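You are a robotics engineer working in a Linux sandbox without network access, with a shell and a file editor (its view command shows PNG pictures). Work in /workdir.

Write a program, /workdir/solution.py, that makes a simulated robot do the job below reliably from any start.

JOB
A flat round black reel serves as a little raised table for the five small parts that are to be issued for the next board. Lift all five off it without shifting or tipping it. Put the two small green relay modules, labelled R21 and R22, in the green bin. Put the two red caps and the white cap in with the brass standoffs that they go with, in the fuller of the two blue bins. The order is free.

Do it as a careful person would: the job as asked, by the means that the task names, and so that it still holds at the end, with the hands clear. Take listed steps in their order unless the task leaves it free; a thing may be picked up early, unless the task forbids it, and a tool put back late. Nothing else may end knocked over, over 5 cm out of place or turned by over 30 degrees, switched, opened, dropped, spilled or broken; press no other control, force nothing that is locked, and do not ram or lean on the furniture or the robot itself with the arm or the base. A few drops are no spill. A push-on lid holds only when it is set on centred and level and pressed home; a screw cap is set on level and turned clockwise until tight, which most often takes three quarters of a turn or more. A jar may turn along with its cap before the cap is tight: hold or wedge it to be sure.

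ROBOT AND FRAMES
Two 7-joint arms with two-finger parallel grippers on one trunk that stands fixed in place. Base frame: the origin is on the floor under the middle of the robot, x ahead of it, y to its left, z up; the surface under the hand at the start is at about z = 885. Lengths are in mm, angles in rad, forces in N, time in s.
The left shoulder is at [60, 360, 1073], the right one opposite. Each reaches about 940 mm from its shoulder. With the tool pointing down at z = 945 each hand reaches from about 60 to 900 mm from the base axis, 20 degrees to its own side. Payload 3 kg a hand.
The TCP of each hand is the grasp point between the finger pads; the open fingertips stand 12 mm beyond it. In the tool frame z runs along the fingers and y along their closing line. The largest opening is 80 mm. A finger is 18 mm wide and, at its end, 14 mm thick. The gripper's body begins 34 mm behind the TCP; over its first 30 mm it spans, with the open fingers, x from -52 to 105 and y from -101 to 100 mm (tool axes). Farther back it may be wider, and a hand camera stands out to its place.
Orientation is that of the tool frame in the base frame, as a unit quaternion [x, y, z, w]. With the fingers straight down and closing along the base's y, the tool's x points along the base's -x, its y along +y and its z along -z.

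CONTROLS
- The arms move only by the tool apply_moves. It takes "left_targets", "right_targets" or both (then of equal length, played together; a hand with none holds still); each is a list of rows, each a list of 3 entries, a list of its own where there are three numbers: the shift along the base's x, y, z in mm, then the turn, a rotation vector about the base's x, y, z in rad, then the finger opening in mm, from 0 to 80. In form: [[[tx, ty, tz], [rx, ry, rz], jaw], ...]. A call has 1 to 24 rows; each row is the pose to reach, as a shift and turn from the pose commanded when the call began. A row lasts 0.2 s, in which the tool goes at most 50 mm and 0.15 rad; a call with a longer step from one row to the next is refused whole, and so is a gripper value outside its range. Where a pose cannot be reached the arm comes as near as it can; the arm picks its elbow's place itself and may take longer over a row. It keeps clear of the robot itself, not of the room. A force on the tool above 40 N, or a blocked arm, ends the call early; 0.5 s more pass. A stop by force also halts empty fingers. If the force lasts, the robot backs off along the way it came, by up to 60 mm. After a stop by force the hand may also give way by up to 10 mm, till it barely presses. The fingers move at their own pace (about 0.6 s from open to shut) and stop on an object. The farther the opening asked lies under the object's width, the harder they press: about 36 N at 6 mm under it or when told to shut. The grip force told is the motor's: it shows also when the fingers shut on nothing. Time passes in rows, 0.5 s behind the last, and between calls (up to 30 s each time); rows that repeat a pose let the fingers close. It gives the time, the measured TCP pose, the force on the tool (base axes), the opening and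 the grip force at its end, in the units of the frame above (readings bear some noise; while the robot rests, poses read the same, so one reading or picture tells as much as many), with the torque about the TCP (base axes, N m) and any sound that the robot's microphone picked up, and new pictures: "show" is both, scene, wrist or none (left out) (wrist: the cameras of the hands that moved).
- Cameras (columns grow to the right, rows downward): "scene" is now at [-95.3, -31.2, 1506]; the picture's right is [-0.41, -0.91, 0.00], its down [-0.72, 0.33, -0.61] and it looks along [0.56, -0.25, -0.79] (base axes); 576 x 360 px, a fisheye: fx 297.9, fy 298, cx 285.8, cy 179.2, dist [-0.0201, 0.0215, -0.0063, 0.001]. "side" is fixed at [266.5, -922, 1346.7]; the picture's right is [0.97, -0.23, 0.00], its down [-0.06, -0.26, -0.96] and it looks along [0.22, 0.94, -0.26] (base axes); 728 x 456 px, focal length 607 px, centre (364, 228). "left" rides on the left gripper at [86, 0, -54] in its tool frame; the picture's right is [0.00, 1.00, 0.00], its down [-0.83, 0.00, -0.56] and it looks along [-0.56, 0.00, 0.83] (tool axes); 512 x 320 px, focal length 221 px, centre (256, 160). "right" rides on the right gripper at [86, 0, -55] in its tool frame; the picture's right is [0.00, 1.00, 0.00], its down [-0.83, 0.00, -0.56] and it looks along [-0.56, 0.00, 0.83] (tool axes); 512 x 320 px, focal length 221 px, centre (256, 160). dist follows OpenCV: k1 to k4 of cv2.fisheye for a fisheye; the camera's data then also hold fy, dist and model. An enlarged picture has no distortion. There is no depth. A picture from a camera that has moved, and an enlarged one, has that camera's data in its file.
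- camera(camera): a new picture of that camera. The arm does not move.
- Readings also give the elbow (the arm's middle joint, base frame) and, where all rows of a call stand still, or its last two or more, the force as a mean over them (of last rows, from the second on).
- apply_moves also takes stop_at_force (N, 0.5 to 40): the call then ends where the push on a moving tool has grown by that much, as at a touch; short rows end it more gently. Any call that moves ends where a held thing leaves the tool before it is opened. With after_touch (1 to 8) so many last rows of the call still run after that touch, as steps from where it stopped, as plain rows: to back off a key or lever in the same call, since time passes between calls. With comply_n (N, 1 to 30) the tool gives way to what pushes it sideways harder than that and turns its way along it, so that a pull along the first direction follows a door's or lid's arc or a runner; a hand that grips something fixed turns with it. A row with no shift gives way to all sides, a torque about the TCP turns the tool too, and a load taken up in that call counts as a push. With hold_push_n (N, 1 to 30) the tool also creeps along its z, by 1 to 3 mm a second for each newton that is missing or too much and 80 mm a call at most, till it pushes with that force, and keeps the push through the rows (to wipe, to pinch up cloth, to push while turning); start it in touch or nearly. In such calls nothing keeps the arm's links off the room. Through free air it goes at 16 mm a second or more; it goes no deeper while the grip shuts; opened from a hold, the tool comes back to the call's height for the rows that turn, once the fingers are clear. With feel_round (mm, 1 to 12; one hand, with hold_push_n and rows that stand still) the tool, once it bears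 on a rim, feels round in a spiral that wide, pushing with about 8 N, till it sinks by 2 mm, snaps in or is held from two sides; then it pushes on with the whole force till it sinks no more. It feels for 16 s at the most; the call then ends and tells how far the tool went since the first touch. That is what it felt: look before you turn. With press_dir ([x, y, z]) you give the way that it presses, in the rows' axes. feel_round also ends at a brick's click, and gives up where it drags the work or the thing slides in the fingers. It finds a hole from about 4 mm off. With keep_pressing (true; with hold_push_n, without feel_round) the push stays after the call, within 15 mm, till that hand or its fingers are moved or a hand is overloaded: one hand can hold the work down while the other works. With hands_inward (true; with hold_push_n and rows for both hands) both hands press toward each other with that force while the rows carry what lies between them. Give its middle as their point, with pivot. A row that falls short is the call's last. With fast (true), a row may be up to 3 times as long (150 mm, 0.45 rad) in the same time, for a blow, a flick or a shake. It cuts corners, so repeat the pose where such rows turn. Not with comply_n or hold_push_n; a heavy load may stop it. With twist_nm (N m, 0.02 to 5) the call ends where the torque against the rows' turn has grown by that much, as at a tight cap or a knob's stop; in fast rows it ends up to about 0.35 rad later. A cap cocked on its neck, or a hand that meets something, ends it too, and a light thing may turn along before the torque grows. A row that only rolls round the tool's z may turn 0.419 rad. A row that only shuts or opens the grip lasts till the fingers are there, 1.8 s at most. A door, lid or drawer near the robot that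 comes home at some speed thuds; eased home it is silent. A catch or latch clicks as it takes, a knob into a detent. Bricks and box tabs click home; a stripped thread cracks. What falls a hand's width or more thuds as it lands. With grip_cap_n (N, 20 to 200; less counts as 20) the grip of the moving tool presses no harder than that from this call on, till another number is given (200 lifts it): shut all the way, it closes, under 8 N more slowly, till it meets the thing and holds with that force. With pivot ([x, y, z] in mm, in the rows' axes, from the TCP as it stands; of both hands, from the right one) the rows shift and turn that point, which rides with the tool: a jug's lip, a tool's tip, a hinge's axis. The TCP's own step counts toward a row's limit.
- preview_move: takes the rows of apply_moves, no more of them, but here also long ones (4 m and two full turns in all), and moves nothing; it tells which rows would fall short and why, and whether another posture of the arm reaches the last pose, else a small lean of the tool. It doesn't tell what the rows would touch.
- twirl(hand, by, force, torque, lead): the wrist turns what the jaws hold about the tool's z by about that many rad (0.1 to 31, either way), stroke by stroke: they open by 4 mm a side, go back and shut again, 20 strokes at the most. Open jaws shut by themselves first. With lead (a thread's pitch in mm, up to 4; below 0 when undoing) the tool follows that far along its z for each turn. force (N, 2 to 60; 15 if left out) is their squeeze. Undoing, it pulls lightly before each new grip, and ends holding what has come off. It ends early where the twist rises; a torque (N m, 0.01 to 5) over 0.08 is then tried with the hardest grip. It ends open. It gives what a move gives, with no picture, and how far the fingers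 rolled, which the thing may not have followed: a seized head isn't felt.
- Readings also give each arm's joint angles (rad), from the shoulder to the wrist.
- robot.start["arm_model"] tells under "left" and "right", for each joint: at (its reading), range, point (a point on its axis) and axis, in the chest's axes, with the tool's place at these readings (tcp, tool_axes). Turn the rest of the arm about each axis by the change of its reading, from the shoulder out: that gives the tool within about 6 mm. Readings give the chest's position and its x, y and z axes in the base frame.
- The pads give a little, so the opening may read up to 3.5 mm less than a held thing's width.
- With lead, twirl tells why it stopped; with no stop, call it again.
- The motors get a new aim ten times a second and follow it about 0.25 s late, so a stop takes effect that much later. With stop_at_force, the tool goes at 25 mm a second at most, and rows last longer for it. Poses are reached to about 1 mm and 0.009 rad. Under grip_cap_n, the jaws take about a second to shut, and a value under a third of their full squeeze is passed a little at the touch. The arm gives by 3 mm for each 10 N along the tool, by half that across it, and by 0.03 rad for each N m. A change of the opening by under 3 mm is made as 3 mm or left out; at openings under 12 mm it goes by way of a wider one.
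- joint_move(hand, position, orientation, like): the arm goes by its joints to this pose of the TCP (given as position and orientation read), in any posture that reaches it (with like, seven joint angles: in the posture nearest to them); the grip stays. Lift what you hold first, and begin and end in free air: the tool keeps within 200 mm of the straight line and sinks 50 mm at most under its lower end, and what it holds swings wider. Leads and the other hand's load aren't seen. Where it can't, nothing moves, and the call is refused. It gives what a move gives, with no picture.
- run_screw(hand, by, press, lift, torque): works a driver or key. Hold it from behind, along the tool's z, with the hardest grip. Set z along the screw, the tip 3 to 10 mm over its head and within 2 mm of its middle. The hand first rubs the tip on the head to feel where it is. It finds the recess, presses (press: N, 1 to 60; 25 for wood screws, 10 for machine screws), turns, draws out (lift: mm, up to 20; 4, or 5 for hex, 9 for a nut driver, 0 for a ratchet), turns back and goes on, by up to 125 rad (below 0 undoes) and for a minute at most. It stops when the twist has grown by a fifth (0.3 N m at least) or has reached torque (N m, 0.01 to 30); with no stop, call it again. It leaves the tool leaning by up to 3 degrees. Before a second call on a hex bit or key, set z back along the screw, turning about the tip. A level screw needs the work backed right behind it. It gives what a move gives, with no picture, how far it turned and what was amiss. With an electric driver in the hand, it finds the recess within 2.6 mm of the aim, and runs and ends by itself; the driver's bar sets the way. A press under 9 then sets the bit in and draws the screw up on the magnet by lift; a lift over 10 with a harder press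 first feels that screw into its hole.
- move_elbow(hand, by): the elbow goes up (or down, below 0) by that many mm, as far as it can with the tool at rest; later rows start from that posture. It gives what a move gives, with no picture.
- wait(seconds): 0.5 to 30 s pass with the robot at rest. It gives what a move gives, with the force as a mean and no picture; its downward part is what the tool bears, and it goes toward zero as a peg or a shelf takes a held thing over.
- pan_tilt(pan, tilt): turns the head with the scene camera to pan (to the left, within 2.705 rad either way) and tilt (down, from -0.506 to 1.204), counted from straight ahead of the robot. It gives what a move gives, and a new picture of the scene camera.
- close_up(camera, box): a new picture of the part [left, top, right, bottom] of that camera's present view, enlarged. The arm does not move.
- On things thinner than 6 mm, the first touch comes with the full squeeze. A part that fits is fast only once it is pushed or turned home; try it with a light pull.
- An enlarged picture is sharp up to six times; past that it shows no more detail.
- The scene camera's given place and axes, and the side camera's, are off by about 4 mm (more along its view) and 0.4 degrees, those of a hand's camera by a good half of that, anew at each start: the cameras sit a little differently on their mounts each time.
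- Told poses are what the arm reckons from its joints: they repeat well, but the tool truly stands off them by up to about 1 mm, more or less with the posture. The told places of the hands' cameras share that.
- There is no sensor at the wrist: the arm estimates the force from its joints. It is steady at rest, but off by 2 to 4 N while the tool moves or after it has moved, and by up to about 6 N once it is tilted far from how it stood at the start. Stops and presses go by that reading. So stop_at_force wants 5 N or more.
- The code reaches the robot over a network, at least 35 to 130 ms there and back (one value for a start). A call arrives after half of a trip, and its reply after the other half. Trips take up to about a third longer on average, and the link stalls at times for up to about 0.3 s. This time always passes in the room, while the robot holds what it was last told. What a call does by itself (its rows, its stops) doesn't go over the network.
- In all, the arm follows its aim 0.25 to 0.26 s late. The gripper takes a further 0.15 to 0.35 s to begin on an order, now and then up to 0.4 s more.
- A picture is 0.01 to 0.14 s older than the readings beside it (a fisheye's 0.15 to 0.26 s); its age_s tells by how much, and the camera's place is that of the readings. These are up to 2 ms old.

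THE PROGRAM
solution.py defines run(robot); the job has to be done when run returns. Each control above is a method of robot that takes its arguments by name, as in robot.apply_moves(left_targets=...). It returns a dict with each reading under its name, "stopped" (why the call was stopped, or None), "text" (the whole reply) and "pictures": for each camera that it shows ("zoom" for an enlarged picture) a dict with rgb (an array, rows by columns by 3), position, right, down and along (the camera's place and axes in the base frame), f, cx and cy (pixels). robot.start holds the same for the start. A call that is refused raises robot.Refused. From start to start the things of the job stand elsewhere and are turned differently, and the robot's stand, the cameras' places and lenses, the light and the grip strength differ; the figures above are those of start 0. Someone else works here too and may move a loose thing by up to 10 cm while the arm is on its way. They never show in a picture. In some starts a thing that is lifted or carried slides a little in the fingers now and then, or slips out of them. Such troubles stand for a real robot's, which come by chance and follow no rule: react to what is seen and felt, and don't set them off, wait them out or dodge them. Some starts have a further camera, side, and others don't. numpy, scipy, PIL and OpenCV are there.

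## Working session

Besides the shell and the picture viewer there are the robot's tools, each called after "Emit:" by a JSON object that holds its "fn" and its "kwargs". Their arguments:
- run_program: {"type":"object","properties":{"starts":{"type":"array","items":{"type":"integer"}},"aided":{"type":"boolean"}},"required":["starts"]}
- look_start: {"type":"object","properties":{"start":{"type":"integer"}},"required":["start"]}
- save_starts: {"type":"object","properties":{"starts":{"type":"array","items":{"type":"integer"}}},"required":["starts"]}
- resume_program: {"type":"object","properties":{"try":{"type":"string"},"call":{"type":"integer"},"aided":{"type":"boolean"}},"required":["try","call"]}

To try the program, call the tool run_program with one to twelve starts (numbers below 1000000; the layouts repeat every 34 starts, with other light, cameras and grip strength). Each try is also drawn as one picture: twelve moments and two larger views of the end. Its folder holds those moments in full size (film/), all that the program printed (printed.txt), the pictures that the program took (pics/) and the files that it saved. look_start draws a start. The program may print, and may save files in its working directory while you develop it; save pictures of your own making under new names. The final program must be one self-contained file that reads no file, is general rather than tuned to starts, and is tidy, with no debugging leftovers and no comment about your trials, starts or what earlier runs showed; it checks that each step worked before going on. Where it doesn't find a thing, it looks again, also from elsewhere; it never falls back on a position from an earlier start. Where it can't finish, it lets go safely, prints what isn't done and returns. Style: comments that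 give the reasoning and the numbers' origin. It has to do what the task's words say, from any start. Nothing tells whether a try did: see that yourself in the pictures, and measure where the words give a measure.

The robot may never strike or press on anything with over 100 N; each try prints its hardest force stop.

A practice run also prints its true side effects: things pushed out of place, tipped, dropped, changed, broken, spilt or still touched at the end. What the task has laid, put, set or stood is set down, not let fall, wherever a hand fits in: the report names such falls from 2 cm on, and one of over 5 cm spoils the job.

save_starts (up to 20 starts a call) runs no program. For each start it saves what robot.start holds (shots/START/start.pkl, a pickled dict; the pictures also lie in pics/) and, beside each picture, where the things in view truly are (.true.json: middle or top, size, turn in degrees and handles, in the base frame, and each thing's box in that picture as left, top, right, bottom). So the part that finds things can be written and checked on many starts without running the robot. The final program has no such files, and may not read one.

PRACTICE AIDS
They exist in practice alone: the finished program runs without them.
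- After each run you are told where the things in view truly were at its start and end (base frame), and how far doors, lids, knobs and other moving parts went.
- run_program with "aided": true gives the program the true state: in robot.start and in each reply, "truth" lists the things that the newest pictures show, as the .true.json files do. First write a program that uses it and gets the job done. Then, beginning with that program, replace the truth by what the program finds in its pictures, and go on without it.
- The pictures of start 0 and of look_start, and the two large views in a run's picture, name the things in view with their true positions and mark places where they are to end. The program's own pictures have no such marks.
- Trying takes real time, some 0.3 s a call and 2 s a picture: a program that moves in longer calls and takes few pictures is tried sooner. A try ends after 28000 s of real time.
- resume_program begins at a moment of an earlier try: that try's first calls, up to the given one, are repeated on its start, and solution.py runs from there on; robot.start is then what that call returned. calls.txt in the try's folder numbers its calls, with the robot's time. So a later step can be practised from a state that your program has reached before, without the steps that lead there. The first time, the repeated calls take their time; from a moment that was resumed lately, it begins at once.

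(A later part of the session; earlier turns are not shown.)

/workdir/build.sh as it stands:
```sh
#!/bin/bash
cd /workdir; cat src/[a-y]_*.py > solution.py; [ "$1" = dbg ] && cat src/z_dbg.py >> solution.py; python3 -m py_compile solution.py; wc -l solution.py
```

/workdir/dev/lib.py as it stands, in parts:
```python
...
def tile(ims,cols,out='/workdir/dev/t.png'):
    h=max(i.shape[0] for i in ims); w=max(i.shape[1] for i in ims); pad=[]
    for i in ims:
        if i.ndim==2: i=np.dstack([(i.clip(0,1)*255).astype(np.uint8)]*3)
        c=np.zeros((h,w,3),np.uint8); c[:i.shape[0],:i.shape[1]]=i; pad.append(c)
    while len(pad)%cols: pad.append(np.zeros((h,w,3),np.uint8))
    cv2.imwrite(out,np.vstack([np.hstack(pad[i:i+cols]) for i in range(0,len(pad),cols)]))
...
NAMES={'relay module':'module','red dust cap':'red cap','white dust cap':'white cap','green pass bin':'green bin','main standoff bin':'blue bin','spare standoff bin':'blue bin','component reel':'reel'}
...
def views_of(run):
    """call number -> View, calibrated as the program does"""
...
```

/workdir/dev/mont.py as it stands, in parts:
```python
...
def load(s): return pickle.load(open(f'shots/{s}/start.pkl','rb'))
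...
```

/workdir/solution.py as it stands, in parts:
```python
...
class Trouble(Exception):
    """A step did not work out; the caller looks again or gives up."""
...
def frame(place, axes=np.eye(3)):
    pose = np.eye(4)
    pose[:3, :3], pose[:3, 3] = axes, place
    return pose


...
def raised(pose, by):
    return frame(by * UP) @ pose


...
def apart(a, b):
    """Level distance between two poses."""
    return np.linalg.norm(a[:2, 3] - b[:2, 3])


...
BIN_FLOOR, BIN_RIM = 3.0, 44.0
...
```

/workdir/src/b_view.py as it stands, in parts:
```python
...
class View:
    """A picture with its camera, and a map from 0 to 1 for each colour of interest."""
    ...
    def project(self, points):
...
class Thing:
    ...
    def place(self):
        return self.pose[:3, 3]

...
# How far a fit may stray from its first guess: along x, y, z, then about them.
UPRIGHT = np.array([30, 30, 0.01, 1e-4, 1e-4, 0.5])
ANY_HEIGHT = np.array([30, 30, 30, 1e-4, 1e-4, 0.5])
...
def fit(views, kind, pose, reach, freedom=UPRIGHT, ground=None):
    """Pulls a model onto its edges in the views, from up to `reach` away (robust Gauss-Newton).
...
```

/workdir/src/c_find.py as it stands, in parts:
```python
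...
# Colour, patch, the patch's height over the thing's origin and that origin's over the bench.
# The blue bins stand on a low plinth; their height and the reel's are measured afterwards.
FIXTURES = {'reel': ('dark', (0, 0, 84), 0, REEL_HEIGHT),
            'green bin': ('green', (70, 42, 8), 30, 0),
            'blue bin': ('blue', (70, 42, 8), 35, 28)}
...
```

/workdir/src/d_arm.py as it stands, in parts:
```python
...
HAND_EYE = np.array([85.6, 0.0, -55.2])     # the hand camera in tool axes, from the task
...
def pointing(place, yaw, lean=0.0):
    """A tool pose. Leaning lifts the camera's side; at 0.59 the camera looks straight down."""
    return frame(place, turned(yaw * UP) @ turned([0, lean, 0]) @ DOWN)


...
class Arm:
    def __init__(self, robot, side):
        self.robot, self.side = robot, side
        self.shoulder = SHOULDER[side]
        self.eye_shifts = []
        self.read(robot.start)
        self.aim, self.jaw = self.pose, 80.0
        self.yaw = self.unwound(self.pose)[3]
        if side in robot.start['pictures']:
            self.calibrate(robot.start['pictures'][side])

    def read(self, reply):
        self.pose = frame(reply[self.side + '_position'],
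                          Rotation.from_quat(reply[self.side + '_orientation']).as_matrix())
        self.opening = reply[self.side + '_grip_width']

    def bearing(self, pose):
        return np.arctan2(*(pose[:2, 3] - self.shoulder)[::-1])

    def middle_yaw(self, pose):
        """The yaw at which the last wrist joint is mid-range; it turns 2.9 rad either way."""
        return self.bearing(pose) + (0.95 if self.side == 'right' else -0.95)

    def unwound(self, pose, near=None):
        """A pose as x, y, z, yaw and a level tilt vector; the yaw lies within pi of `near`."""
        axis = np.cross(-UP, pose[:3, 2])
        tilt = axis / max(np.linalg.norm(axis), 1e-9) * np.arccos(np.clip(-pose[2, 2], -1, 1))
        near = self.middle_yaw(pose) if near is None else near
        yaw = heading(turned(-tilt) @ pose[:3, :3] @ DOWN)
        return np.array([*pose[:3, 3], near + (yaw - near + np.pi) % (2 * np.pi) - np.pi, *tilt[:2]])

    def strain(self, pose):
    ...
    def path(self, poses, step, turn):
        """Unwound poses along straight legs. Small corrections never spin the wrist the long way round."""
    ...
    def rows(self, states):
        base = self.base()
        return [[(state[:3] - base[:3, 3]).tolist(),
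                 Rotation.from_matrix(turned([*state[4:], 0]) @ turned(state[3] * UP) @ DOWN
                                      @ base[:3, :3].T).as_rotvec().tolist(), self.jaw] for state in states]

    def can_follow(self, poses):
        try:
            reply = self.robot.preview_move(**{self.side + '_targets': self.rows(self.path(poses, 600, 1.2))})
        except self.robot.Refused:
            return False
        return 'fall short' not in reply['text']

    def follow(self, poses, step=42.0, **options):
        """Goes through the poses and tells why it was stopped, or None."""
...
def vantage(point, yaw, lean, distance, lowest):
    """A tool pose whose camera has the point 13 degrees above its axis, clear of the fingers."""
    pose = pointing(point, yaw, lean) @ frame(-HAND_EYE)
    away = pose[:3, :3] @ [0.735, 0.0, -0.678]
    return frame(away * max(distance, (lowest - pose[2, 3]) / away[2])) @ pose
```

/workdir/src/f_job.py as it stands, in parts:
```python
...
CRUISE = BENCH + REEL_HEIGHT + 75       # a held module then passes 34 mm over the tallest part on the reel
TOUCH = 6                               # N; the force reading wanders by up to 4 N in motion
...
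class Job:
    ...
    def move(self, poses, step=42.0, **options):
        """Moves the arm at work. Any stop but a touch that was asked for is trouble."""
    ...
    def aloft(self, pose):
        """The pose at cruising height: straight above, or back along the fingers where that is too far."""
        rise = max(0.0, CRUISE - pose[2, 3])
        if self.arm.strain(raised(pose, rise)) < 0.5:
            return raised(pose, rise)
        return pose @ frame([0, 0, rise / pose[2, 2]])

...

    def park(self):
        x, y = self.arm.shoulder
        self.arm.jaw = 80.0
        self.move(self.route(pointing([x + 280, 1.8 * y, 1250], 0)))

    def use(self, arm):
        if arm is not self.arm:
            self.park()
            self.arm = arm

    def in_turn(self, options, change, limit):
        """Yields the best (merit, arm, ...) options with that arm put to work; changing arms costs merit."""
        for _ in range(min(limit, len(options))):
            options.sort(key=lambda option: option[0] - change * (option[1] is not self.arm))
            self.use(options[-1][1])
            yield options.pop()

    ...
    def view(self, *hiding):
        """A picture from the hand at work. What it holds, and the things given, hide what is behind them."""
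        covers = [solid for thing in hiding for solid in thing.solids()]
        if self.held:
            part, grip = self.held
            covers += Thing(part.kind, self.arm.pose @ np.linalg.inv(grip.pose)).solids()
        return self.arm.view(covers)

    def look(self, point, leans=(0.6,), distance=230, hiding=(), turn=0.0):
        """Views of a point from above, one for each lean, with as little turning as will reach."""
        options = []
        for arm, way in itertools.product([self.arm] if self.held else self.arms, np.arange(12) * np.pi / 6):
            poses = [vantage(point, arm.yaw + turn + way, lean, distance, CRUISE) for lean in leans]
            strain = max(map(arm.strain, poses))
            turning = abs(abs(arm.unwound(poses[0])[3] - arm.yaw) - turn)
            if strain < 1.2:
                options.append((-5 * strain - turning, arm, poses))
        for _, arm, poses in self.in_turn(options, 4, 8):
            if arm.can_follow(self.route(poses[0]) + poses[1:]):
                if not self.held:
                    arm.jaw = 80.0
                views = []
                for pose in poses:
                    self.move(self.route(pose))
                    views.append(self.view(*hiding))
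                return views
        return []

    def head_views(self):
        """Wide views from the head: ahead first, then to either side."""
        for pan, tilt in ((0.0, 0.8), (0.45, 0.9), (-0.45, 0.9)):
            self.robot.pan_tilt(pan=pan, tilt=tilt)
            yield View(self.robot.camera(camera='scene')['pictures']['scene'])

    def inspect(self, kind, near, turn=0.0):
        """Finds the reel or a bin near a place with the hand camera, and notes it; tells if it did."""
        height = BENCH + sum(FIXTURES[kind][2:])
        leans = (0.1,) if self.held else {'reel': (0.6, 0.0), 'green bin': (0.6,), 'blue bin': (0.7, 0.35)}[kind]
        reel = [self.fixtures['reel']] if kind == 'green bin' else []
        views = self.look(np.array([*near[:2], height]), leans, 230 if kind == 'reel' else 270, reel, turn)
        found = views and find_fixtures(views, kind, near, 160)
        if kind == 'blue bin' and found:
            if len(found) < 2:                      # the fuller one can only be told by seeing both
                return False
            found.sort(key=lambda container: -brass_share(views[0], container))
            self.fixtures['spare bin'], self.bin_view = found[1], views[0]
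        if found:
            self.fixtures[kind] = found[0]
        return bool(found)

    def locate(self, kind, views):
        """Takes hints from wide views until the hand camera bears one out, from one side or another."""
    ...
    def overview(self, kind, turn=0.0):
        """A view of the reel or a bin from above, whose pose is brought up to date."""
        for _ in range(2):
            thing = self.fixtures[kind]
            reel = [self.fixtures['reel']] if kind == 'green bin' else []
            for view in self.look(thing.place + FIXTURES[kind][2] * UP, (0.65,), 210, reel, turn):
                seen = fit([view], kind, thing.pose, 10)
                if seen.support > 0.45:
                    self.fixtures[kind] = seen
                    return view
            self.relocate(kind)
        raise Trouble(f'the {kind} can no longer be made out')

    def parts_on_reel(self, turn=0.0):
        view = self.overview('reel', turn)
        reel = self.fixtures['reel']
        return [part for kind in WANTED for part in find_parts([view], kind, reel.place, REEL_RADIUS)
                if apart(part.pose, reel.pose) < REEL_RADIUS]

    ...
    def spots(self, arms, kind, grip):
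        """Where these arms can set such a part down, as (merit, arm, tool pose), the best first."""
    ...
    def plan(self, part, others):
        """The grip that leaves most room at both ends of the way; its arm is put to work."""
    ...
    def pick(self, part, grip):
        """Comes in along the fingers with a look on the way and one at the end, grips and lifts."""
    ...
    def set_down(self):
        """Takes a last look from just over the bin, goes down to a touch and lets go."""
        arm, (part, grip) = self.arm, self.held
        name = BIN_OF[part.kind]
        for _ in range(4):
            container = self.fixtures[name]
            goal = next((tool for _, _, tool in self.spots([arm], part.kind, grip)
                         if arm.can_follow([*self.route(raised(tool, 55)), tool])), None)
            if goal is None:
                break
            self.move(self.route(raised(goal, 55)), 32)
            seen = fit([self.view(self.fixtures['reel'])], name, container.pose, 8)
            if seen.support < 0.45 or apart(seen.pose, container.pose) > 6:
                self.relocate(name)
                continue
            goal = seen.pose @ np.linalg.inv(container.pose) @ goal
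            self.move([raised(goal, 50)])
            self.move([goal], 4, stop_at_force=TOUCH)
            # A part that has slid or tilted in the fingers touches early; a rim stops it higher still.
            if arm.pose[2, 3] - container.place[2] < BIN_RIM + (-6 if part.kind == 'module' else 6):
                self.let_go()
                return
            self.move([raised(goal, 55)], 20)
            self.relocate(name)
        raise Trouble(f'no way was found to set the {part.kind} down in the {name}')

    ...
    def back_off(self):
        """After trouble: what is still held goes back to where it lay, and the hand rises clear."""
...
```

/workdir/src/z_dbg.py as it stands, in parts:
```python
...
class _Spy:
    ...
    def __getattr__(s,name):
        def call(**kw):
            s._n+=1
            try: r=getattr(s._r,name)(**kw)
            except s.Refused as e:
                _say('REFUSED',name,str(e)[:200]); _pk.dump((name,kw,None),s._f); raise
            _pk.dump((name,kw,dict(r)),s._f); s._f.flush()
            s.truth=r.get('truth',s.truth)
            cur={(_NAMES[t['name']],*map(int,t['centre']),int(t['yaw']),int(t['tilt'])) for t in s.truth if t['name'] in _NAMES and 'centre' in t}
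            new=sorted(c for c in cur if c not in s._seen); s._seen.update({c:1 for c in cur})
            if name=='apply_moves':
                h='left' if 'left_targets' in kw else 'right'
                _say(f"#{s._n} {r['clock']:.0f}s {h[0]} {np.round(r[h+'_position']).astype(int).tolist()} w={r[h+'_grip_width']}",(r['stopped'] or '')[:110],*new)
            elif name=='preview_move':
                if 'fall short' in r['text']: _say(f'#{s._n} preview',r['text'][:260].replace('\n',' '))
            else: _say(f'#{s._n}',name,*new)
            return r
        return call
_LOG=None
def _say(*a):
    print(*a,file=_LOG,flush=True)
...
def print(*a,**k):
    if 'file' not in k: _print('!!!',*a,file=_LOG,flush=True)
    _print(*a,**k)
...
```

View /workdir/dev/t.png

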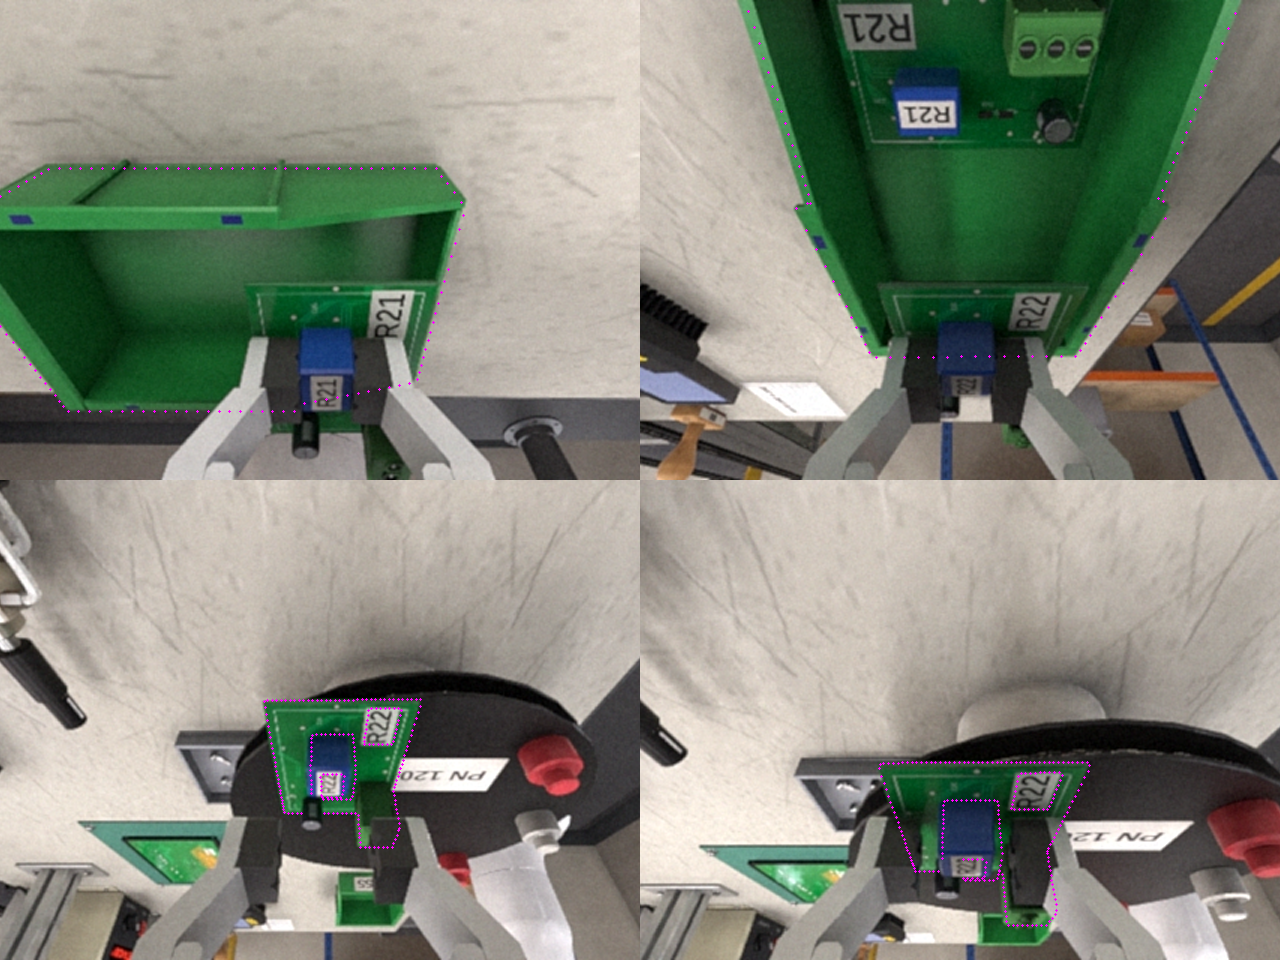

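```bash
cd /workdir && python3 - <<'E'
p='src/d_arm.py'; s=open(p).read()
s=s.replace('''        self.aim, self.jaw = self.pose, 80.0
''','''        self.home = self.joints
        self.aim, self.jaw = self.pose, 80.0
''')
s=s.replace('''        self.opening = reply[self.side + '_grip_width']
''','''        self.opening = reply[self.side + '_grip_width']
        self.joints = list(reply[self.side + '_joint angles'])

    def is_wound(self):
        """Joints 1 and 3 can wind up against each other on long moves, which costs reach."""
        return abs(self.joints[2]) > 1.3

    def unwind(self, pose):
        """Goes to a pose by the joints, into the posture of the start; tells if it could."""
        try:
            self.read(self.robot.joint_move(hand=self.side, position=pose[:3, 3].tolist(), like=self.home,
                                            orientation=Rotation.from_matrix(pose[:3, :3]).as_quat().tolist()))
        except self.robot.Refused:
            return False
        self.aim, self.yaw = self.pose, self.unwound(self.pose)[3]
        return True
''')
s=s.replace('''    """A tool pose whose camera has the point 13 degrees above its axis, clear of the fingers."""
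    pose = pointing(point, yaw, lean) @ frame(-HAND_EYE)
    away = pose[:3, :3] @ [0.735, 0.0, -0.678]
''','''    """A tool pose whose camera has the point 11 degrees above its axis, clear of the fingers.

    The line of sight is vertical at a lean of 0.4.
    """
    pose = pointing(point, yaw, lean) @ frame(-HAND_EYE)
    away = pose[:3, :3] @ [np.sin(0.4), 0.0, -np.cos(0.4)]
''')
s=s.replace('''"""A tool pose. Leaning lifts the camera's side; at 0.59 the camera looks straight down."""''','''"""A tool pose with the fingers down. Leaning lifts the camera's side."""''')
open(p,'w').write(s)

p='src/b_view.py'; s=open(p).read()
s=s.replace('''UPRIGHT = np.array(''','''NUDGE = np.array([1, 1, 0.01, 1e-4, 1e-4, 0.01])
UPRIGHT = np.array(''')
open(p,'w').write(s)

p='src/f_job.py'; s=open(p).read()
a=s.index('    def park('); b=s.index('    def in_turn')
s=s[:a]+'''    def park(self):
        """Takes the arm at work up and out to its side, and unwinds it there."""
        arm = self.arm
        x, y = arm.shoulder
        rest = pointing([x + 280, 1.8 * y, 1250], 0)
        arm.jaw = 80.0
        if arm.can_follow(self.route(rest)):
            self.move(self.route(rest))
        else:                                       # a move by the joints may sink by 50 mm
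            arm.follow([self.aloft(arm.pose), self.aloft(arm.pose) @ frame([0, 0, -90])])
        if (arm.is_wound() or apart(arm.pose, rest) > 20) and not arm.unwind(rest):
            raise Trouble('the arm could not be parked')

'''+s[b:]
s=s.replace('''            self.use(options[-1][1])
''','''            if not self.held and (options[-1][1] is not self.arm or self.arm.is_wound()):
                self.park()
                self.arm = options[-1][1]
''')
a=s.index('    def look('); b=s.index('    def head_views')
s=s[:a]+'''    def look(self, point, leans, distance, hiding=(), turn=0.0):
        """Views of a point from above, one for each lean, with as little turning as will reach.

        For a far point the hand may lean more, and so look outward.
        """
        options = []
        for arm, way, more in itertools.product([self.arm] if self.held else self.arms,
                                                np.arange(12) * np.pi / 6, (0, 0.2, 0.4, 0.6)):
            poses = [vantage(point, arm.yaw + turn + way, lean + more, distance, CRUISE) for lean in leans]
            strain = max(map(arm.strain, poses))
            turning = abs(abs(arm.unwound(poses[0])[3] - arm.yaw) - turn)
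            if strain < 1.2:
                options.append((-5 * strain - turning - 10 * more, arm, poses))
        for _, arm, poses in self.in_turn(options, 6, 12):
            if arm.can_follow(self.route(poses[0]) + poses[1:]):
                if not self.held:
                    arm.jaw = 80.0
                views = []
                for pose in poses:
                    self.move(self.route(pose))
                    views.append(self.view(*hiding))
                return views
        return []

'''+s[b:]
s=s.replace('''        leans = (0.1,) if self.held else {'reel': (0.6, 0.0), 'green bin': (0.6,), 'blue bin': (0.7, 0.35)}[kind]
''','''        leans = (0.7, 0.0) if kind == 'reel' else (0.4,)
''')
s=s.replace("UP, (0.65,), 210, reel, turn)","UP, (0.4,), 200, reel, turn)")
s=s.replace('''            seen = fit([self.view(self.fixtures['reel'])], name, container.pose, 8)
            if seen.support < 0.45 or apart(seen.pose, container.pose) > 6:
''','''            seen = fit([self.view(self.fixtures['reel'])], name, container.pose, 4, NUDGE)
            if seen.support < 0.4:
''')
s=s.replace('''            self.move([goal], 4, stop_at_force=TOUCH)
            # A part that has slid or tilted in the fingers touches early; a rim stops it higher still.
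            if arm.pose[2, 3] - container.place[2] < BIN_RIM + (-6 if part.kind == 'module' else 6):
''','''            touched = self.move([goal], 4, stop_at_force=TOUCH)
            # A part that has slid or tilted in the fingers touches early; a rim stops it higher still.
            highest = container.place[2] + BIN_RIM + (-6 if part.kind == 'module' else 6)
            if not touched or arm.pose[2, 3] < max(highest, goal[2, 3] + 6):
''')
open(p,'w').write(s)

p='src/c_find.py'; s=open(p).read()
s=s.replace("# The blue bins stand on a low plinth; their height and the reel's are measured afterwards.","# The blue bins stand on a plinth 28 mm high. The reel's height is measured again from close by.")
open(p,'w').write(s)

p='src/z_dbg.py'; s=open(p).read()
s=s.replace("if name=='apply_moves':\n                h='left' if 'left_targets' in kw else 'right'","if name in('apply_moves','joint_move'):\n                h=kw.get('hand') or ('left' if 'left_targets' in kw else 'right')")
s=s.replace("""w={r[h+'_grip_width']}",""","""w={r[h+'_grip_width']}",*(['JOINT',r[h+'_joint angles']] if name=='joint_move' else []),""")
s=s.replace('''            s._n+=1
''','''            s._n+=1
            if name=='apply_moves' and _DROP[0] is not None:
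                key='left_targets' if 'left_targets' in kw else 'right_targets'; rows=kw[key]
                if _DROP[0]<len(rows):
                    k=_DROP[0]; _DROP[0]=None; _say('DROP at row',k,'of',len(rows))
                    kw={**kw,key:rows[:k]+[[a,b,45.0] for a,b,_ in (rows+rows[-1:]*3)[k:k+3]][:24-k]}
                    kw.pop('stop_at_force',None)
                    s._r.apply_moves(**kw)
                    kw={key:[[[0,0,0],[0,0,0],0.0]]*3}
                    r=dict(s._r.apply_moves(**kw)); r['stopped']='the held thing left the tool (induced)'
                    _pk.dump((name,kw,r),s._f); return r
                _DROP[0]-=len(rows)
''')
s=s.replace("_LOG=None\n","_LOG=None; _DROP=[None]\n")
open(p,'w').write(s)
E
cat > dev/collect.py <<'E'


def _collect(robot):
    import random
    job=Job(robot); rnd=random.Random(str(robot.start['right_position'])+str(robot.start['pictures']['scene']['position']))
    for job.arm in reversed(job.arms): job.park()
    first=[next(job.head_views())]
    robot.close_up(camera='scene',box=[144,90,432,330])
    for kind in FIXTURES: job.locate(kind,itertools.chain(first,job.head_views()))
    job.overview('green bin'); job.overview('blue bin')
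    for _ in range(7):
        try:
            loose=job.parts_on_reel()
            if not loose: break
            for part in loose:
                grip=job.plan(part,[o for o in loose if o is not part])
                if grip: break
            else: break
            job.pick(part,grip)
            goal=job.spots([job.arm],part.kind,grip)[0][2]
            route=job.route(raised(goal,55)); n=len(job.arm.path(route,32,.12))
            _DROP[0]=rnd.randrange(3,max(4,n-2)); job.move(route,32)
        except Trouble as t: _say('trouble',t); job.back_off()
    job.park(); next(job.head_views()); truth=list(robot.truth)
    robot.close_up(camera='scene',box=[144,90,432,330])
    for t in truth:
        if t['name'] in('relay module','red dust cap','white dust cap') and 'centre' in t and t['centre'][2]>880:
            _say('LOOK',t['name'],t['centre'],t['yaw'],t['tilt'])
            job.look(np.array([*t['centre'][:2],895.])+[rnd.uniform(-15,15),rnd.uniform(-15,15),0],(0.7,0.1),220)
    job.park()
_run=_collect
E
./build.sh dbg; cat dev/collect.py >> solution.py
```

```text
1069 solution.py
```

Emit:
{"fn": "run_program", "kwargs": {"starts": [22,21,7,3,16], "aided": true}}

```text
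start 22: the program ran to its end; ended at 199 s after 147 calls; force stops 0; side effects: module was dropped, not set down; module was dropped, not set down; dust cap was dropped, not set down; dust cap was dropped, not set down; relay module was let fall 13 cm into its place; relay module was let fall 14 cm into its place; picture: runs/015_start22/film.png
truly, at the start (base frame, mm): relay module middle [455.0, -3.0, 977.0], turned -90.0 degrees; green pass bin top [468.0, 211.0, 888.0], turned 114.0 degrees; relay module middle [455.0, -97.0, 977.0], turned -90.0 degrees; red dust cap middle [375.0, 10.0, 974.0], turned -90.0 degrees; main standoff bin top [911.0, -64.0, 916.0], turned -90.0 degrees; white dust cap middle [350.0, -50.0, 974.0], turned -90.0 degrees; red dust cap middle [375.0, -110.0, 974.0], turned -90.0 degrees; component reel middle [420.0, -50.0, 958.0], turned -90.0 degrees; amber standoff driver middle [623.0, -220.0, 913.0], turned 180.0 degrees; driver spindle middle [605.0, -106.0, 916.0], slid to -0.0 (shut 0.0, open 8.0); hexagon socket middle [605.0, -81.0, 916.0], turned to 0.0 degrees (shut 0.0, open 360.0); green pass bin middle [468.0, 212.0, 907.0], turned 114.0 degrees; freshly soldered board middle [640.0, 250.0, 890.0], turned -90.0 degrees; brass standoff middle [765.0, -86.0, 923.0], turned -152.0 degrees; left edge near spare board standoff middle [776.0, -392.0, 914.0], turned to 1440.0 degrees (shut 0.0, open 1440.0); brass standoff middle [769.0, -68.0, 925.0], turned 65.0 degrees
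truly, at the end (base frame, mm): relay module middle [550.0, 92.0, 893.0], turned -112.0 degrees; green pass bin top [468.0, 212.0, 888.0], turned 114.0 degrees; relay module middle [482.0, 50.0, 897.0], turned 106.0 degrees; red dust cap middle [826.0, -85.0, 925.0], turned -20.0 degrees; main standoff bin top [911.0, -64.0, 916.0], turned -90.0 degrees; white dust cap middle [572.0, -160.0, 894.0], turned 30.0 degrees; red dust cap middle [604.0, -98.0, 894.0], turned -55.0 degrees; component reel middle [420.0, -50.0, 958.0], turned -90.0 degrees; route card middle [570.0, 700.0, 886.0], turned -90.0 degrees; orange driver cord middle [607.0, -689.0, 892.0]
truly, parts that move: driver spindle slides from 0 (shut) to 8 (open) mm: -0 at the start, -0 to -0 on the way, -0 at the end; hexagon socket turns from 0 (shut) to 360 (open) degrees: 0 at the start, 0 to 0 on the way, 0 at the end; left edge near spare board standoff turns from 0 (shut) to 1440 (open) degrees: 1440 at the start, 1440 to 1440 on the way, 1440 at the end; front left spare board standoff turns from 0 (shut) to 1440 (open) degrees: 0 at the start, 0 to 0 on the way, 0 at the end

start 21: the program ran to its end; ended at 244 s after 153 calls; force stops 0; side effects: screw was pushed out of place; module was dropped, not set down; module was dropped, not set down; dust cap was dropped, not set down; dust cap was dropped, not set down; relay module was let fall 13 cm into its place; picture: runs/015_start21/film.png
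truly, at the start (base frame, mm): relay module middle [355.0, -3.0, 977.0], turned -90.0 degrees; green pass bin top [283.0, 120.0, 888.0], turned 90.0 degrees; relay module middle [355.0, -97.0, 977.0], turned -90.0 degrees; red dust cap middle [275.0, 10.0, 974.0], turned -90.0 degrees; main standoff bin top [811.0, -64.0, 916.0], turned -90.0 degrees; white dust cap middle [250.0, -50.0, 974.0], turned -90.0 degrees; red dust cap middle [275.0, -110.0, 974.0], turned -90.0 degrees; component reel middle [320.0, -50.0, 958.0], turned -90.0 degrees; freshly soldered board middle [540.0, 250.0, 890.0], turned -90.0 degrees; amber standoff driver middle [523.0, -220.0, 913.0], turned 180.0 degrees; brass standoff middle [665.0, -86.0, 923.0], turned -152.0 degrees; left edge near spare board standoff middle [676.0, -392.0, 914.0], turned to 1440.0 degrees (shut 0.0, open 1440.0); brass standoff middle [696.0, -94.0, 919.0], turned -30.0 degrees; brass standoff middle [669.0, -68.0, 925.0], turned 65.0 degrees; brass standoff middle [669.0, -78.0, 919.0], turned -62.0 degrees; driver spindle middle [505.0, -106.0, 916.0], slid to -0.0 (shut 0.0, open 8.0)
truly, at the end (base frame, mm): relay module middle [282.0, 98.0, 900.0], turned -121.0 degrees; green pass bin top [283.0, 120.0, 888.0], turned 90.0 degrees; relay module middle [294.0, 89.0, 916.0], turned -177.0 degrees; red dust cap middle [572.0, 60.0, 894.0], turned -107.0 degrees; main standoff bin top [811.0, -64.0, 916.0], turned -90.0 degrees; white dust cap middle [611.0, 0.0, 894.0], turned 28.0 degrees; red dust cap middle [441.0, -99.0, 894.0], turned -53.0 degrees; component reel middle [320.0, -50.0, 958.0], turned -90.0 degrees; route card middle [470.0, 700.0, 886.0], turned -90.0 degrees; orange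 driver cord middle [507.0, -689.0, 892.0]; front right spare board standoff middle [581.0, -608.0, 917.0], turned to 0.0 degrees (shut 0.0, open 1440.0); antistatic brush middle [490.0, 480.0, 902.0], turned -80.0 degrees; ink pad middle [590.0, 610.0, 893.0], turned -90.0 degrees; rubber stamp middle [600.0, 740.0, 924.0], turned -90.0 degrees; second row middle spare board standoff middle [611.0, -536.0, 914.0], turned to 1440.0 degrees (shut 0.0, open 1440.0); conveyor main switch middle [691.0, 620.0, 975.0], turned to 45.0 degrees (shut -45.0, open 45.0)
truly, parts that move: left edge near spare board standoff turns from 0 (shut) to 1440 (open) degrees: 1440 at the start, 1440 to 1440 on the way, 1440 at the end; driver spindle slides from 0 (shut) to 8 (open) mm: -0 at the start, -0 to -0 on the way, -0 at the end; left edge far spare board standoff turns from 0 (shut) to 1440 (open) degrees: 1440 at the start, 1440 to 1440 on the way, 1440 at the end; second row middle spare board standoff turns from 0 (shut) to 1440 (open) degrees: 1440 at the start, 1440 to 1440 on the way, 1440 at the end; conveyor main switch turns from -45 (shut) to 45 (open) degrees: 45 at the start, 45 to 45 on the way, 45 at the end; second row right spare board standoff turns from 0 (shut) to 1440 (open) degrees: 1440 at the start, 1440 to 1440 on the way, 1440 at the end; hexagon socket turns from 0 (shut) to 360 (open) degrees: 0 at the start, 0 to 0 on the way, 0 at the end; front left spare board standoff turns from 0 (shut) to 1440 (open) degrees: 0 at the start, 0 to 0 on the way, 0 at the end

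start 7: the program ran to its end; ended at 225 s after 138 calls; force stops 0; side effects: module was dropped, not set down; module was dropped, not set down; dust cap was dropped, not set down; dust cap was dropped, not set down; dust cap was dropped, not set down; relay module was let fall 13 cm into its place; picture: runs/015_start7/film.png
truly, at the start (base frame, mm): relay module middle [355.0, -3.0, 977.0], turned -90.0 degrees; green pass bin top [287.0, 384.0, 888.0], turned 91.0 degrees; relay module middle [355.0, -97.0, 977.0], turned -90.0 degrees; red dust cap middle [275.0, 10.0, 974.0], turned -90.0 degrees; main standoff bin top [811.0, -64.0, 916.0], turned -90.0 degrees; white dust cap middle [250.0, -50.0, 974.0], turned -90.0 degrees; red dust cap middle [275.0, -110.0, 974.0], turned -90.0 degrees; component reel middle [320.0, -50.0, 958.0], turned -90.0 degrees; bowl controller plug middle [836.0, 440.0, 1100.0], turned -90.0 degrees; freshly soldered board middle [540.0, 250.0, 890.0], turned -90.0 degrees; bowl controller cord middle [810.0, 465.0, 1027.0]; feed rate dial middle [691.0, 442.0, 928.0], turned to -45.0 degrees (shut -45.0, open 45.0); bowl feeder switch middle [695.0, 500.0, 927.0], turned to -12.0 degrees (shut -12.0, open 12.0); driver spindle middle [505.0, -106.0, 916.0], slid to -0.0 (shut 0.0, open 8.0); amber standoff driver middle [523.0, -220.0, 913.0], turned 180.0 degrees; hexagon socket middle [505.0, -81.0, 916.0], turned to 0.0 degrees (shut 0.0, open 360.0)
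truly, at the end (base frame, mm): relay module middle [333.0, 101.0, 897.0], turned -62.0 degrees; green pass bin top [287.0, 384.0, 888.0], turned 91.0 degrees; relay module middle [393.0, 85.0, 893.0], turned -127.0 degrees; red dust cap middle [486.0, -22.0, 894.0], turned -93.0 degrees; main standoff bin top [811.0, -64.0, 916.0], turned -90.0 degrees; white dust cap middle [554.0, -29.0, 894.0], turned -68.0 degrees; red dust cap middle [727.0, -31.0, 931.0], turned 44.0 degrees; component reel middle [320.0, -50.0, 958.0], turned -90.0 degrees; route card middle [470.0, 700.0, 886.0], turned -90.0 degrees; orange driver cord middle [507.0, -689.0, 892.0]; front right spare board standoff middle [581.0, -608.0, 917.0], turned to 0.0 degrees (shut 0.0, open 1440.0); antistatic brush middle [490.0, 480.0, 902.0], turned -80.0 degrees; ink pad middle [590.0, 610.0, 893.0], turned -90.0 degrees; rubber stamp middle [600.0, 740.0, 924.0], turned -90.0 degrees; green pass bin middle [287.0, 385.0, 907.0], turned 91.0 degrees; second row middle spare board standoff middle [611.0, -536.0, 914.0], turned to 1440.0 degrees (shut 0.0, open 1440.0)
truly, parts that move: feed rate dial turns from -45 (shut) to 45 (open) degrees: -45 at the start, -45 to -45 on the way, -45 at the end; bowl feeder switch turns from -12 (shut) to 12 (open) degrees: -12 at the start, -12 to -12 on the way, -12 at the end; driver spindle slides from 0 (shut) to 8 (open) mm: -0 at the start, -0 to -0 on the way, -0 at the end; hexagon socket turns from 0 (shut) to 360 (open) degrees: 0 at the start, 0 to 0 on the way, 0 at the end; front right spare board standoff turns from 0 (shut) to 1440 (open) degrees: 0 at the start, 0 to 0 on the way, 0 at the end; second row middle spare board standoff turns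 from 0 (shut) to 1440 (open) degrees: 1440 at the start, 1440 to 1440 on the way, 1440 at the end; conveyor main switch turns from -45 (shut) to 45 (open) degrees: 45 at the start, 45 to 45 on the way, 45 at the end

start 3: the program ran to its end; ended at 163 s after 112 calls; force stops 0; side effects: module was dropped, not set down; dust cap was dropped, not set down; relay module was let fall 5 cm into its place; red dust cap was let fall 12 cm into its place; picture: runs/015_start3/film.png
truly, at the start (base frame, mm): relay module middle [355.0, -3.0, 977.0], turned -90.0 degrees; green pass bin top [247.0, 164.0, 888.0], turned -28.0 degrees; relay module middle [355.0, -97.0, 977.0], turned -90.0 degrees; red dust cap middle [275.0, 10.0, 974.0], turned -90.0 degrees; main standoff bin top [811.0, -64.0, 916.0], turned -90.0 degrees; white dust cap middle [250.0, -50.0, 974.0], turned -90.0 degrees; red dust cap middle [275.0, -110.0, 974.0], turned -90.0 degrees; component reel middle [320.0, -50.0, 958.0], turned -90.0 degrees; freshly soldered board middle [540.0, 250.0, 890.0], turned -90.0 degrees; amber standoff driver middle [523.0, -220.0, 913.0], turned -180.0 degrees; bowl controller plug middle [836.0, 440.0, 1100.0], turned -90.0 degrees; front left spare board standoff middle [584.0, -453.0, 917.0], turned to 0.0 degrees (shut 0.0, open 1440.0); left edge near spare board standoff middle [676.0, -392.0, 914.0], turned to 1440.0 degrees (shut 0.0, open 1440.0); second row left spare board standoff middle [634.0, -448.0, 914.0], turned to 1440.0 degrees (shut 0.0, open 1440.0); feed rate dial middle [691.0, 442.0, 928.0], turned to -45.0 degrees (shut -45.0, open 45.0); left edge far spare board standoff middle [717.0, -392.0, 914.0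], turned to 1440.0 degrees (shut 0.0, open 1440.0)
truly, at the end (base frame, mm): relay module middle [355.0, -3.0, 977.0], turned -90.0 degrees; green pass bin top [247.0, 164.0, 888.0], turned -28.0 degrees; relay module middle [323.0, -50.0, 985.0], turned -97.0 degrees; red dust cap middle [275.0, 10.0, 974.0], turned -90.0 degrees; main standoff bin top [811.0, -64.0, 916.0], turned -90.0 degrees; white dust cap middle [250.0, -50.0, 974.0], turned -90.0 degrees; red dust cap middle [561.0, -60.0, 894.0], turned -62.0 degrees; component reel middle [320.0, -50.0, 958.0], turned -90.0 degrees; route card middle [470.0, 700.0, 886.0], turned -90.0 degrees; orange driver cord middle [507.0, -689.0, 892.0]; antistatic brush middle [490.0, 480.0, 902.0], turned -80.0 degrees; front right spare board standoff middle [581.0, -607.0, 917.0], turned to 0.0 degrees (shut 0.0, open 1440.0); ink pad middle [590.0, 610.0, 893.0], turned -90.0 degrees; rubber stamp middle [600.0, 740.0, 924.0], turned -90.0 degrees; second row middle spare board standoff middle [611.0, -536.0, 914.0], turned to 1440.0 degrees (shut 0.0, open 1440.0); conveyor main switch middle [691.0, 620.0, 975.0], turned to 45.0 degrees (shut -45.0, open 45.0)
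truly, parts that move: front left spare board standoff turns from 0 (shut) to 1440 (open) degrees: 0 at the start, 0 to 0 on the way, 0 at the end; left edge near spare board standoff turns from 0 (shut) to 1440 (open) degrees: 1440 at the start, 1440 to 1440 on the way, 1440 at the end; second row left spare board standoff turns from 0 (shut) to 1440 (open) degrees: 1440 at the start, 1440 to 1440 on the way, 1440 at the end; feed rate dial turns from -45 (shut) to 45 (open) degrees: -45 at the start, -45 to -45 on the way, -45 at the end; left edge far spare board standoff turns from 0 (shut) to 1440 (open) degrees: 1440 at the start, 1440 to 1440 on the way, 1440 at the end; third row left spare board standoff turns from 0 (shut) to 1440 (open) degrees: 1440 at the start, 1440 to 1440 on the way, 1440 at the end; driver spindle slides from 0 (shut) to 8 (open) mm: -0 at the start, -0 to -0 on the way, -0 at the end; front right spare board standoff turns from 0 (shut) to 1440 (open) degrees: 0 at the start, 0 to 0 on the way, 0 at the end

start 16: the program ran to its end; ended at 178 s after 121 calls; force stops 0; side effects: screw was pushed out of place; module was dropped, not set down; dust cap was dropped, not set down; dust cap was dropped, not set down; dust cap was dropped, not set down; relay module was let fall 10 cm into its place; picture: runs/015_start16/film.png
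truly, at the start (base frame, mm): relay module middle [405.0, -53.0, 977.0], turned -90.0 degrees; green pass bin top [403.0, 87.0, 888.0], turned -10.0 degrees; relay module middle [405.0, -147.0, 977.0], turned -90.0 degrees; red dust cap middle [325.0, -40.0, 974.0], turned -90.0 degrees; main standoff bin top [861.0, -114.0, 916.0], turned -90.0 degrees; white dust cap middle [300.0, -100.0, 974.0], turned -90.0 degrees; red dust cap middle [325.0, -160.0, 974.0], turned -90.0 degrees; component reel middle [370.0, -100.0, 958.0], turned -90.0 degrees; green pass bin middle [404.0, 87.0, 907.0], turned -10.0 degrees; amber standoff driver middle [573.0, -270.0, 913.0], turned 180.0 degrees; freshly soldered board middle [590.0, 200.0, 890.0], turned -90.0 degrees; steel screw middle [537.0, -75.0, 891.0], turned -53.0 degrees; steel screw middle [558.0, -75.0, 891.0], turned -29.0 degrees; steel screw middle [580.0, -76.0, 891.0], turned -5.0 degrees; hexagon socket middle [555.0, -131.0, 916.0], turned to 0.0 degrees (shut 0.0, open 360.0); grey screw dish middle [560.0, -96.0, 892.0], turned -90.0 degrees
truly, at the end (base frame, mm): relay module middle [358.0, 26.0, 909.0], turned 155.0 degrees; green pass bin top [404.0, 89.0, 888.0], turned -10.0 degrees; relay module middle [392.0, 90.0, 900.0], turned 2.0 degrees; red dust cap middle [519.0, 3.0, 894.0], turned -148.0 degrees; main standoff bin top [861.0, -114.0, 916.0], turned -90.0 degrees; white dust cap middle [439.0, -142.0, 894.0], turned -29.0 degrees; red dust cap middle [558.0, -117.0, 897.0], turned 179.0 degrees; component reel middle [370.0, -100.0, 958.0], turned -90.0 degrees; route card middle [520.0, 650.0, 886.0], turned -90.0 degrees; orange driver cord middle [557.0, -739.0, 892.0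]; front right spare board standoff middle [631.0, -658.0, 917.0], turned to 0.0 degrees (shut 0.0, open 1440.0)
truly, parts that move: hexagon socket turns from 0 (shut) to 360 (open) degrees: 0 at the start, 0 to 0 on the way, 0 at the end; front left spare board standoff turns from 0 (shut) to 1440 (open) degrees: 0 at the start, 0 to 0 on the way, 0 at the end; driver spindle slides from 0 (shut) to 8 (open) mm: -0 at the start, -0 to -0 on the way, -0 at the end; second row left spare board standoff turns from 0 (shut) to 1440 (open) degrees: 1440 at the start, 1440 to 1440 on the way, 1440 at the end; left edge near spare board standoff turns from 0 (shut) to 1440 (open) degrees: 1440 at the start, 1440 to 1440 on the way, 1440 at the end; second row middle spare board standoff turns from 0 (shut) to 1440 (open) degrees: 1440 at the start, 1440 to 1440 on the way, 1440 at the end; front right spare board standoff turns from 0 (shut) to 1440 (open) degrees: 0 at the start, 0 to 0 on the way, 0 at the end
```

```bash
cd /workdir && grep -h "LOOK\|JOINT\|trouble.*[^s]$" runs/015_*/log.txt | cut -c1-130; cat > dev/v1.py <<'E'
exec(open('/workdir/dev/lib.py').read())
ims=[]
for run in ['015_start22','015_start21','015_start7','015_start3','015_start16']:
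    V=views_of(run); ks=sorted(V); last=max(k for k in ks if not hasattr(V[k],'tool'))
    hv=[k for k in ks if k>last]
    for k in hv[::2]: ims.append(V[k].picture['rgb'][40:200,156:356,::-1].copy())
print(len(ims)); tile([cv2.resize(i,None,fx=1.1,fy=1.1,interpolation=cv2.INTER_CUBIC) for i in ims],6)
E
python3 dev/v1.py
```

```text
LOOK relay module [358.0, 26.0, 909.0] 155.0 98
LOOK relay module [392.0, 90.0, 900.0] 2.0 0
LOOK red dust cap [519.0, 3.0, 894.0] -148.0 0
LOOK white dust cap [439.0, -142.0, 894.0] -29.0 90
LOOK red dust cap [558.0, -117.0, 897.0] 179.0 90
LOOK relay module [282.0, 98.0, 900.0] -121.0 0
LOOK relay module [294.0, 89.0, 916.0] -177.0 21
LOOK red dust cap [572.0, 60.0, 894.0] -107.0 90
LOOK white dust cap [611.0, 0.0, 894.0] 28.0 90
LOOK red dust cap [441.0, -99.0, 894.0] -53.0 0
#111 164s r [340, -648, 1250] w=80.0 JOINT [-0.065, -0.585, -0.529, 2.084, -0.283, 1.581, -0.518] 
LOOK relay module [550.0, 92.0, 893.0] -112.0 161
LOOK relay module [482.0, 50.0, 897.0] 106.0 0
LOOK red dust cap [826.0, -85.0, 925.0] -20.0 90
LOOK white dust cap [572.0, -160.0, 894.0] 30.0 0
LOOK red dust cap [604.0, -98.0, 894.0] -55.0 0
LOOK relay module [355.0, -3.0, 977.0] -90.0 0
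LOOK relay module [323.0, -50.0, 985.0] -97.0 21
LOOK red dust cap [275.0, 10.0, 974.0] -90.0 0
LOOK white dust cap [250.0, -50.0, 974.0] -90.0 0
LOOK red dust cap [561.0, -60.0, 894.0] -62.0 90
LOOK relay module [333.0, 101.0, 897.0] -62.0 0
LOOK relay module [393.0, 85.0, 893.0] -127.0 161
LOOK red dust cap [486.0, -22.0, 894.0] -93.0 0
LOOK white dust cap [554.0, -29.0, 894.0] -68.0 0
LOOK red dust cap [727.0, -31.0, 931.0] 44.0 0
25
```

View /workdir/dev/t.png

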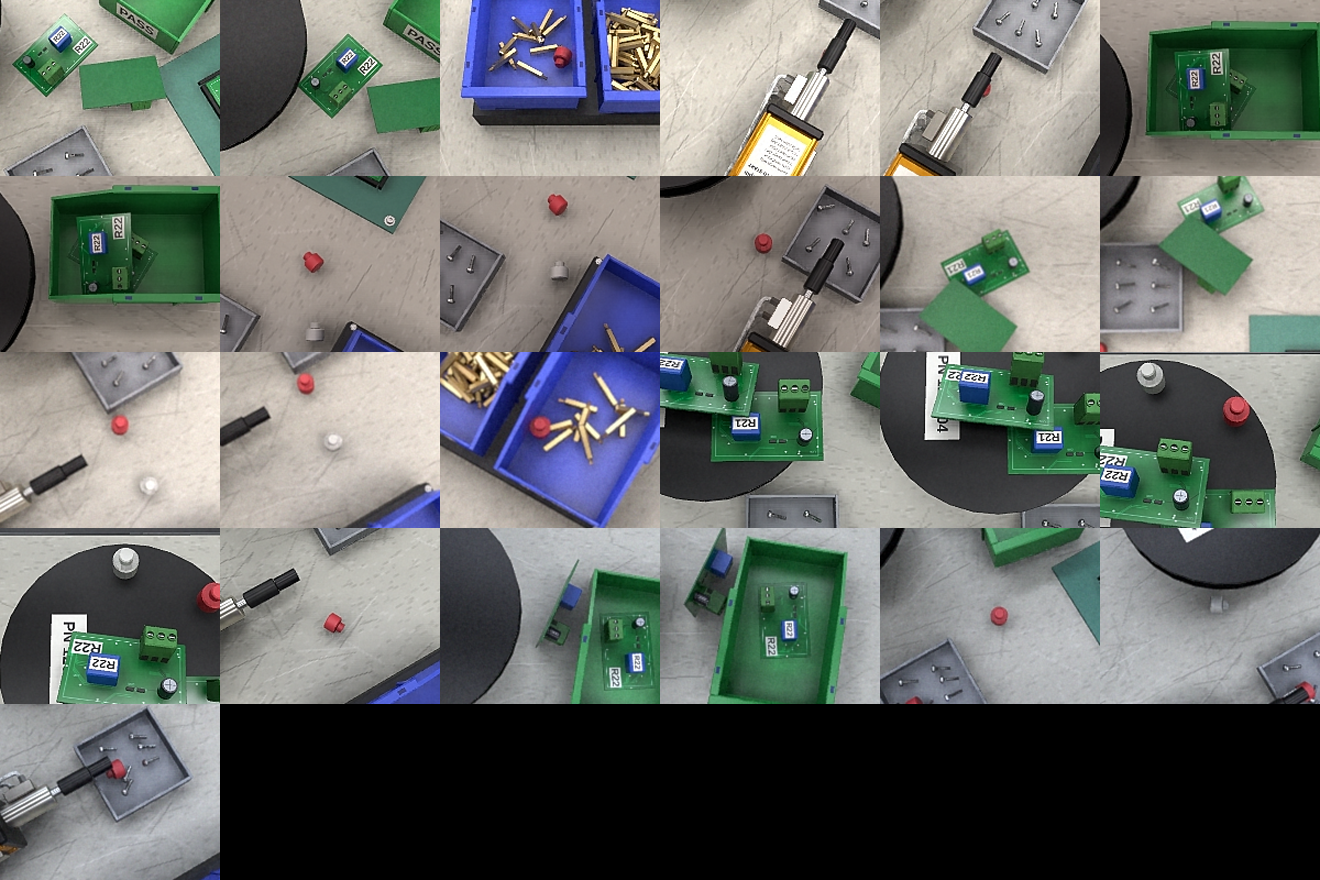

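```bash
cd /workdir && cat > dev/drops.py <<'E'
exec(open('/workdir/dev/lib.py').read())
import os,re
def drop_cases():
    if os.path.exists('/workdir/dev/drops.pkl'): raw=pickle.load(open('/workdir/dev/drops.pkl','rb'))
    else:
        raw=[]
        for run in sorted(os.path.basename(p) for p in glob.glob('/workdir/runs/015_*')):
            V=views_of(run); ks=sorted(V); last=max(k for k in ks if not hasattr(V[k],'tool')); hv=[k for k in ks if k>last]
            L=[re.match(r'LOOK (.*) \[(.*)\] (\S+) (\S+)',l).groups() for l in open(f'/workdir/runs/{run}/log.txt') if l.startswith('LOOK')]
            pack=lambda v:(v.picture,v.eye-np.array(v.picture['position']),v.covers)
            for i,(n,c,y,t) in enumerate(L):
                raw.append((run[4:],NAMES[n],np.array(eval(c)),float(y),float(t),[pack(V[k]) for k in hv[2*i:2*i+2]],[pack(V[k]) for k in (ks[0],last)]))
        pickle.dump(raw,open('/workdir/dev/drops.pkl','wb'))
    return raw
E
cat > dev/v1.py <<'E'
exec(open('/workdir/dev/drops.py').read())
ims=[]
for run,kind,c,yaw,tilt,vs,hs in drop_cases():
    if kind!='white cap' or c[2]>950 or run=='start22': continue
    for v in vs:
        v=View(*v); u,w=v.project(c[None])[0].astype(int); sl=np.s_[max(w-50,0):w+50,u-50:u+50]
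        r,g,b=cv2.split(v.rgb.astype(np.float32)); cool=(b-r)/(b+r+.2)*2
        up=lambda i:cv2.resize(i,None,fx=2,fy=2,interpolation=cv2.INTER_CUBIC)
        ims+=[up(v.picture['rgb'][sl][...,::-1]),up(.3+cv2.GaussianBlur(cool,(0,0),.7)[sl]*4)]
    a,b=[View(*h) for h in hs]; u,w=a.project(c[None])[0].astype(int); sl=np.s_[max(w-50,0):w+50,u-50:u+50]
    ims+=[up(b.picture['rgb'][sl][...,::-1]),up(np.abs(a.rgb-b.rgb).max(2)[sl]*6)]
tile(ims,6)
E
python3 dev/v1.py
```

```text
(no output)
```

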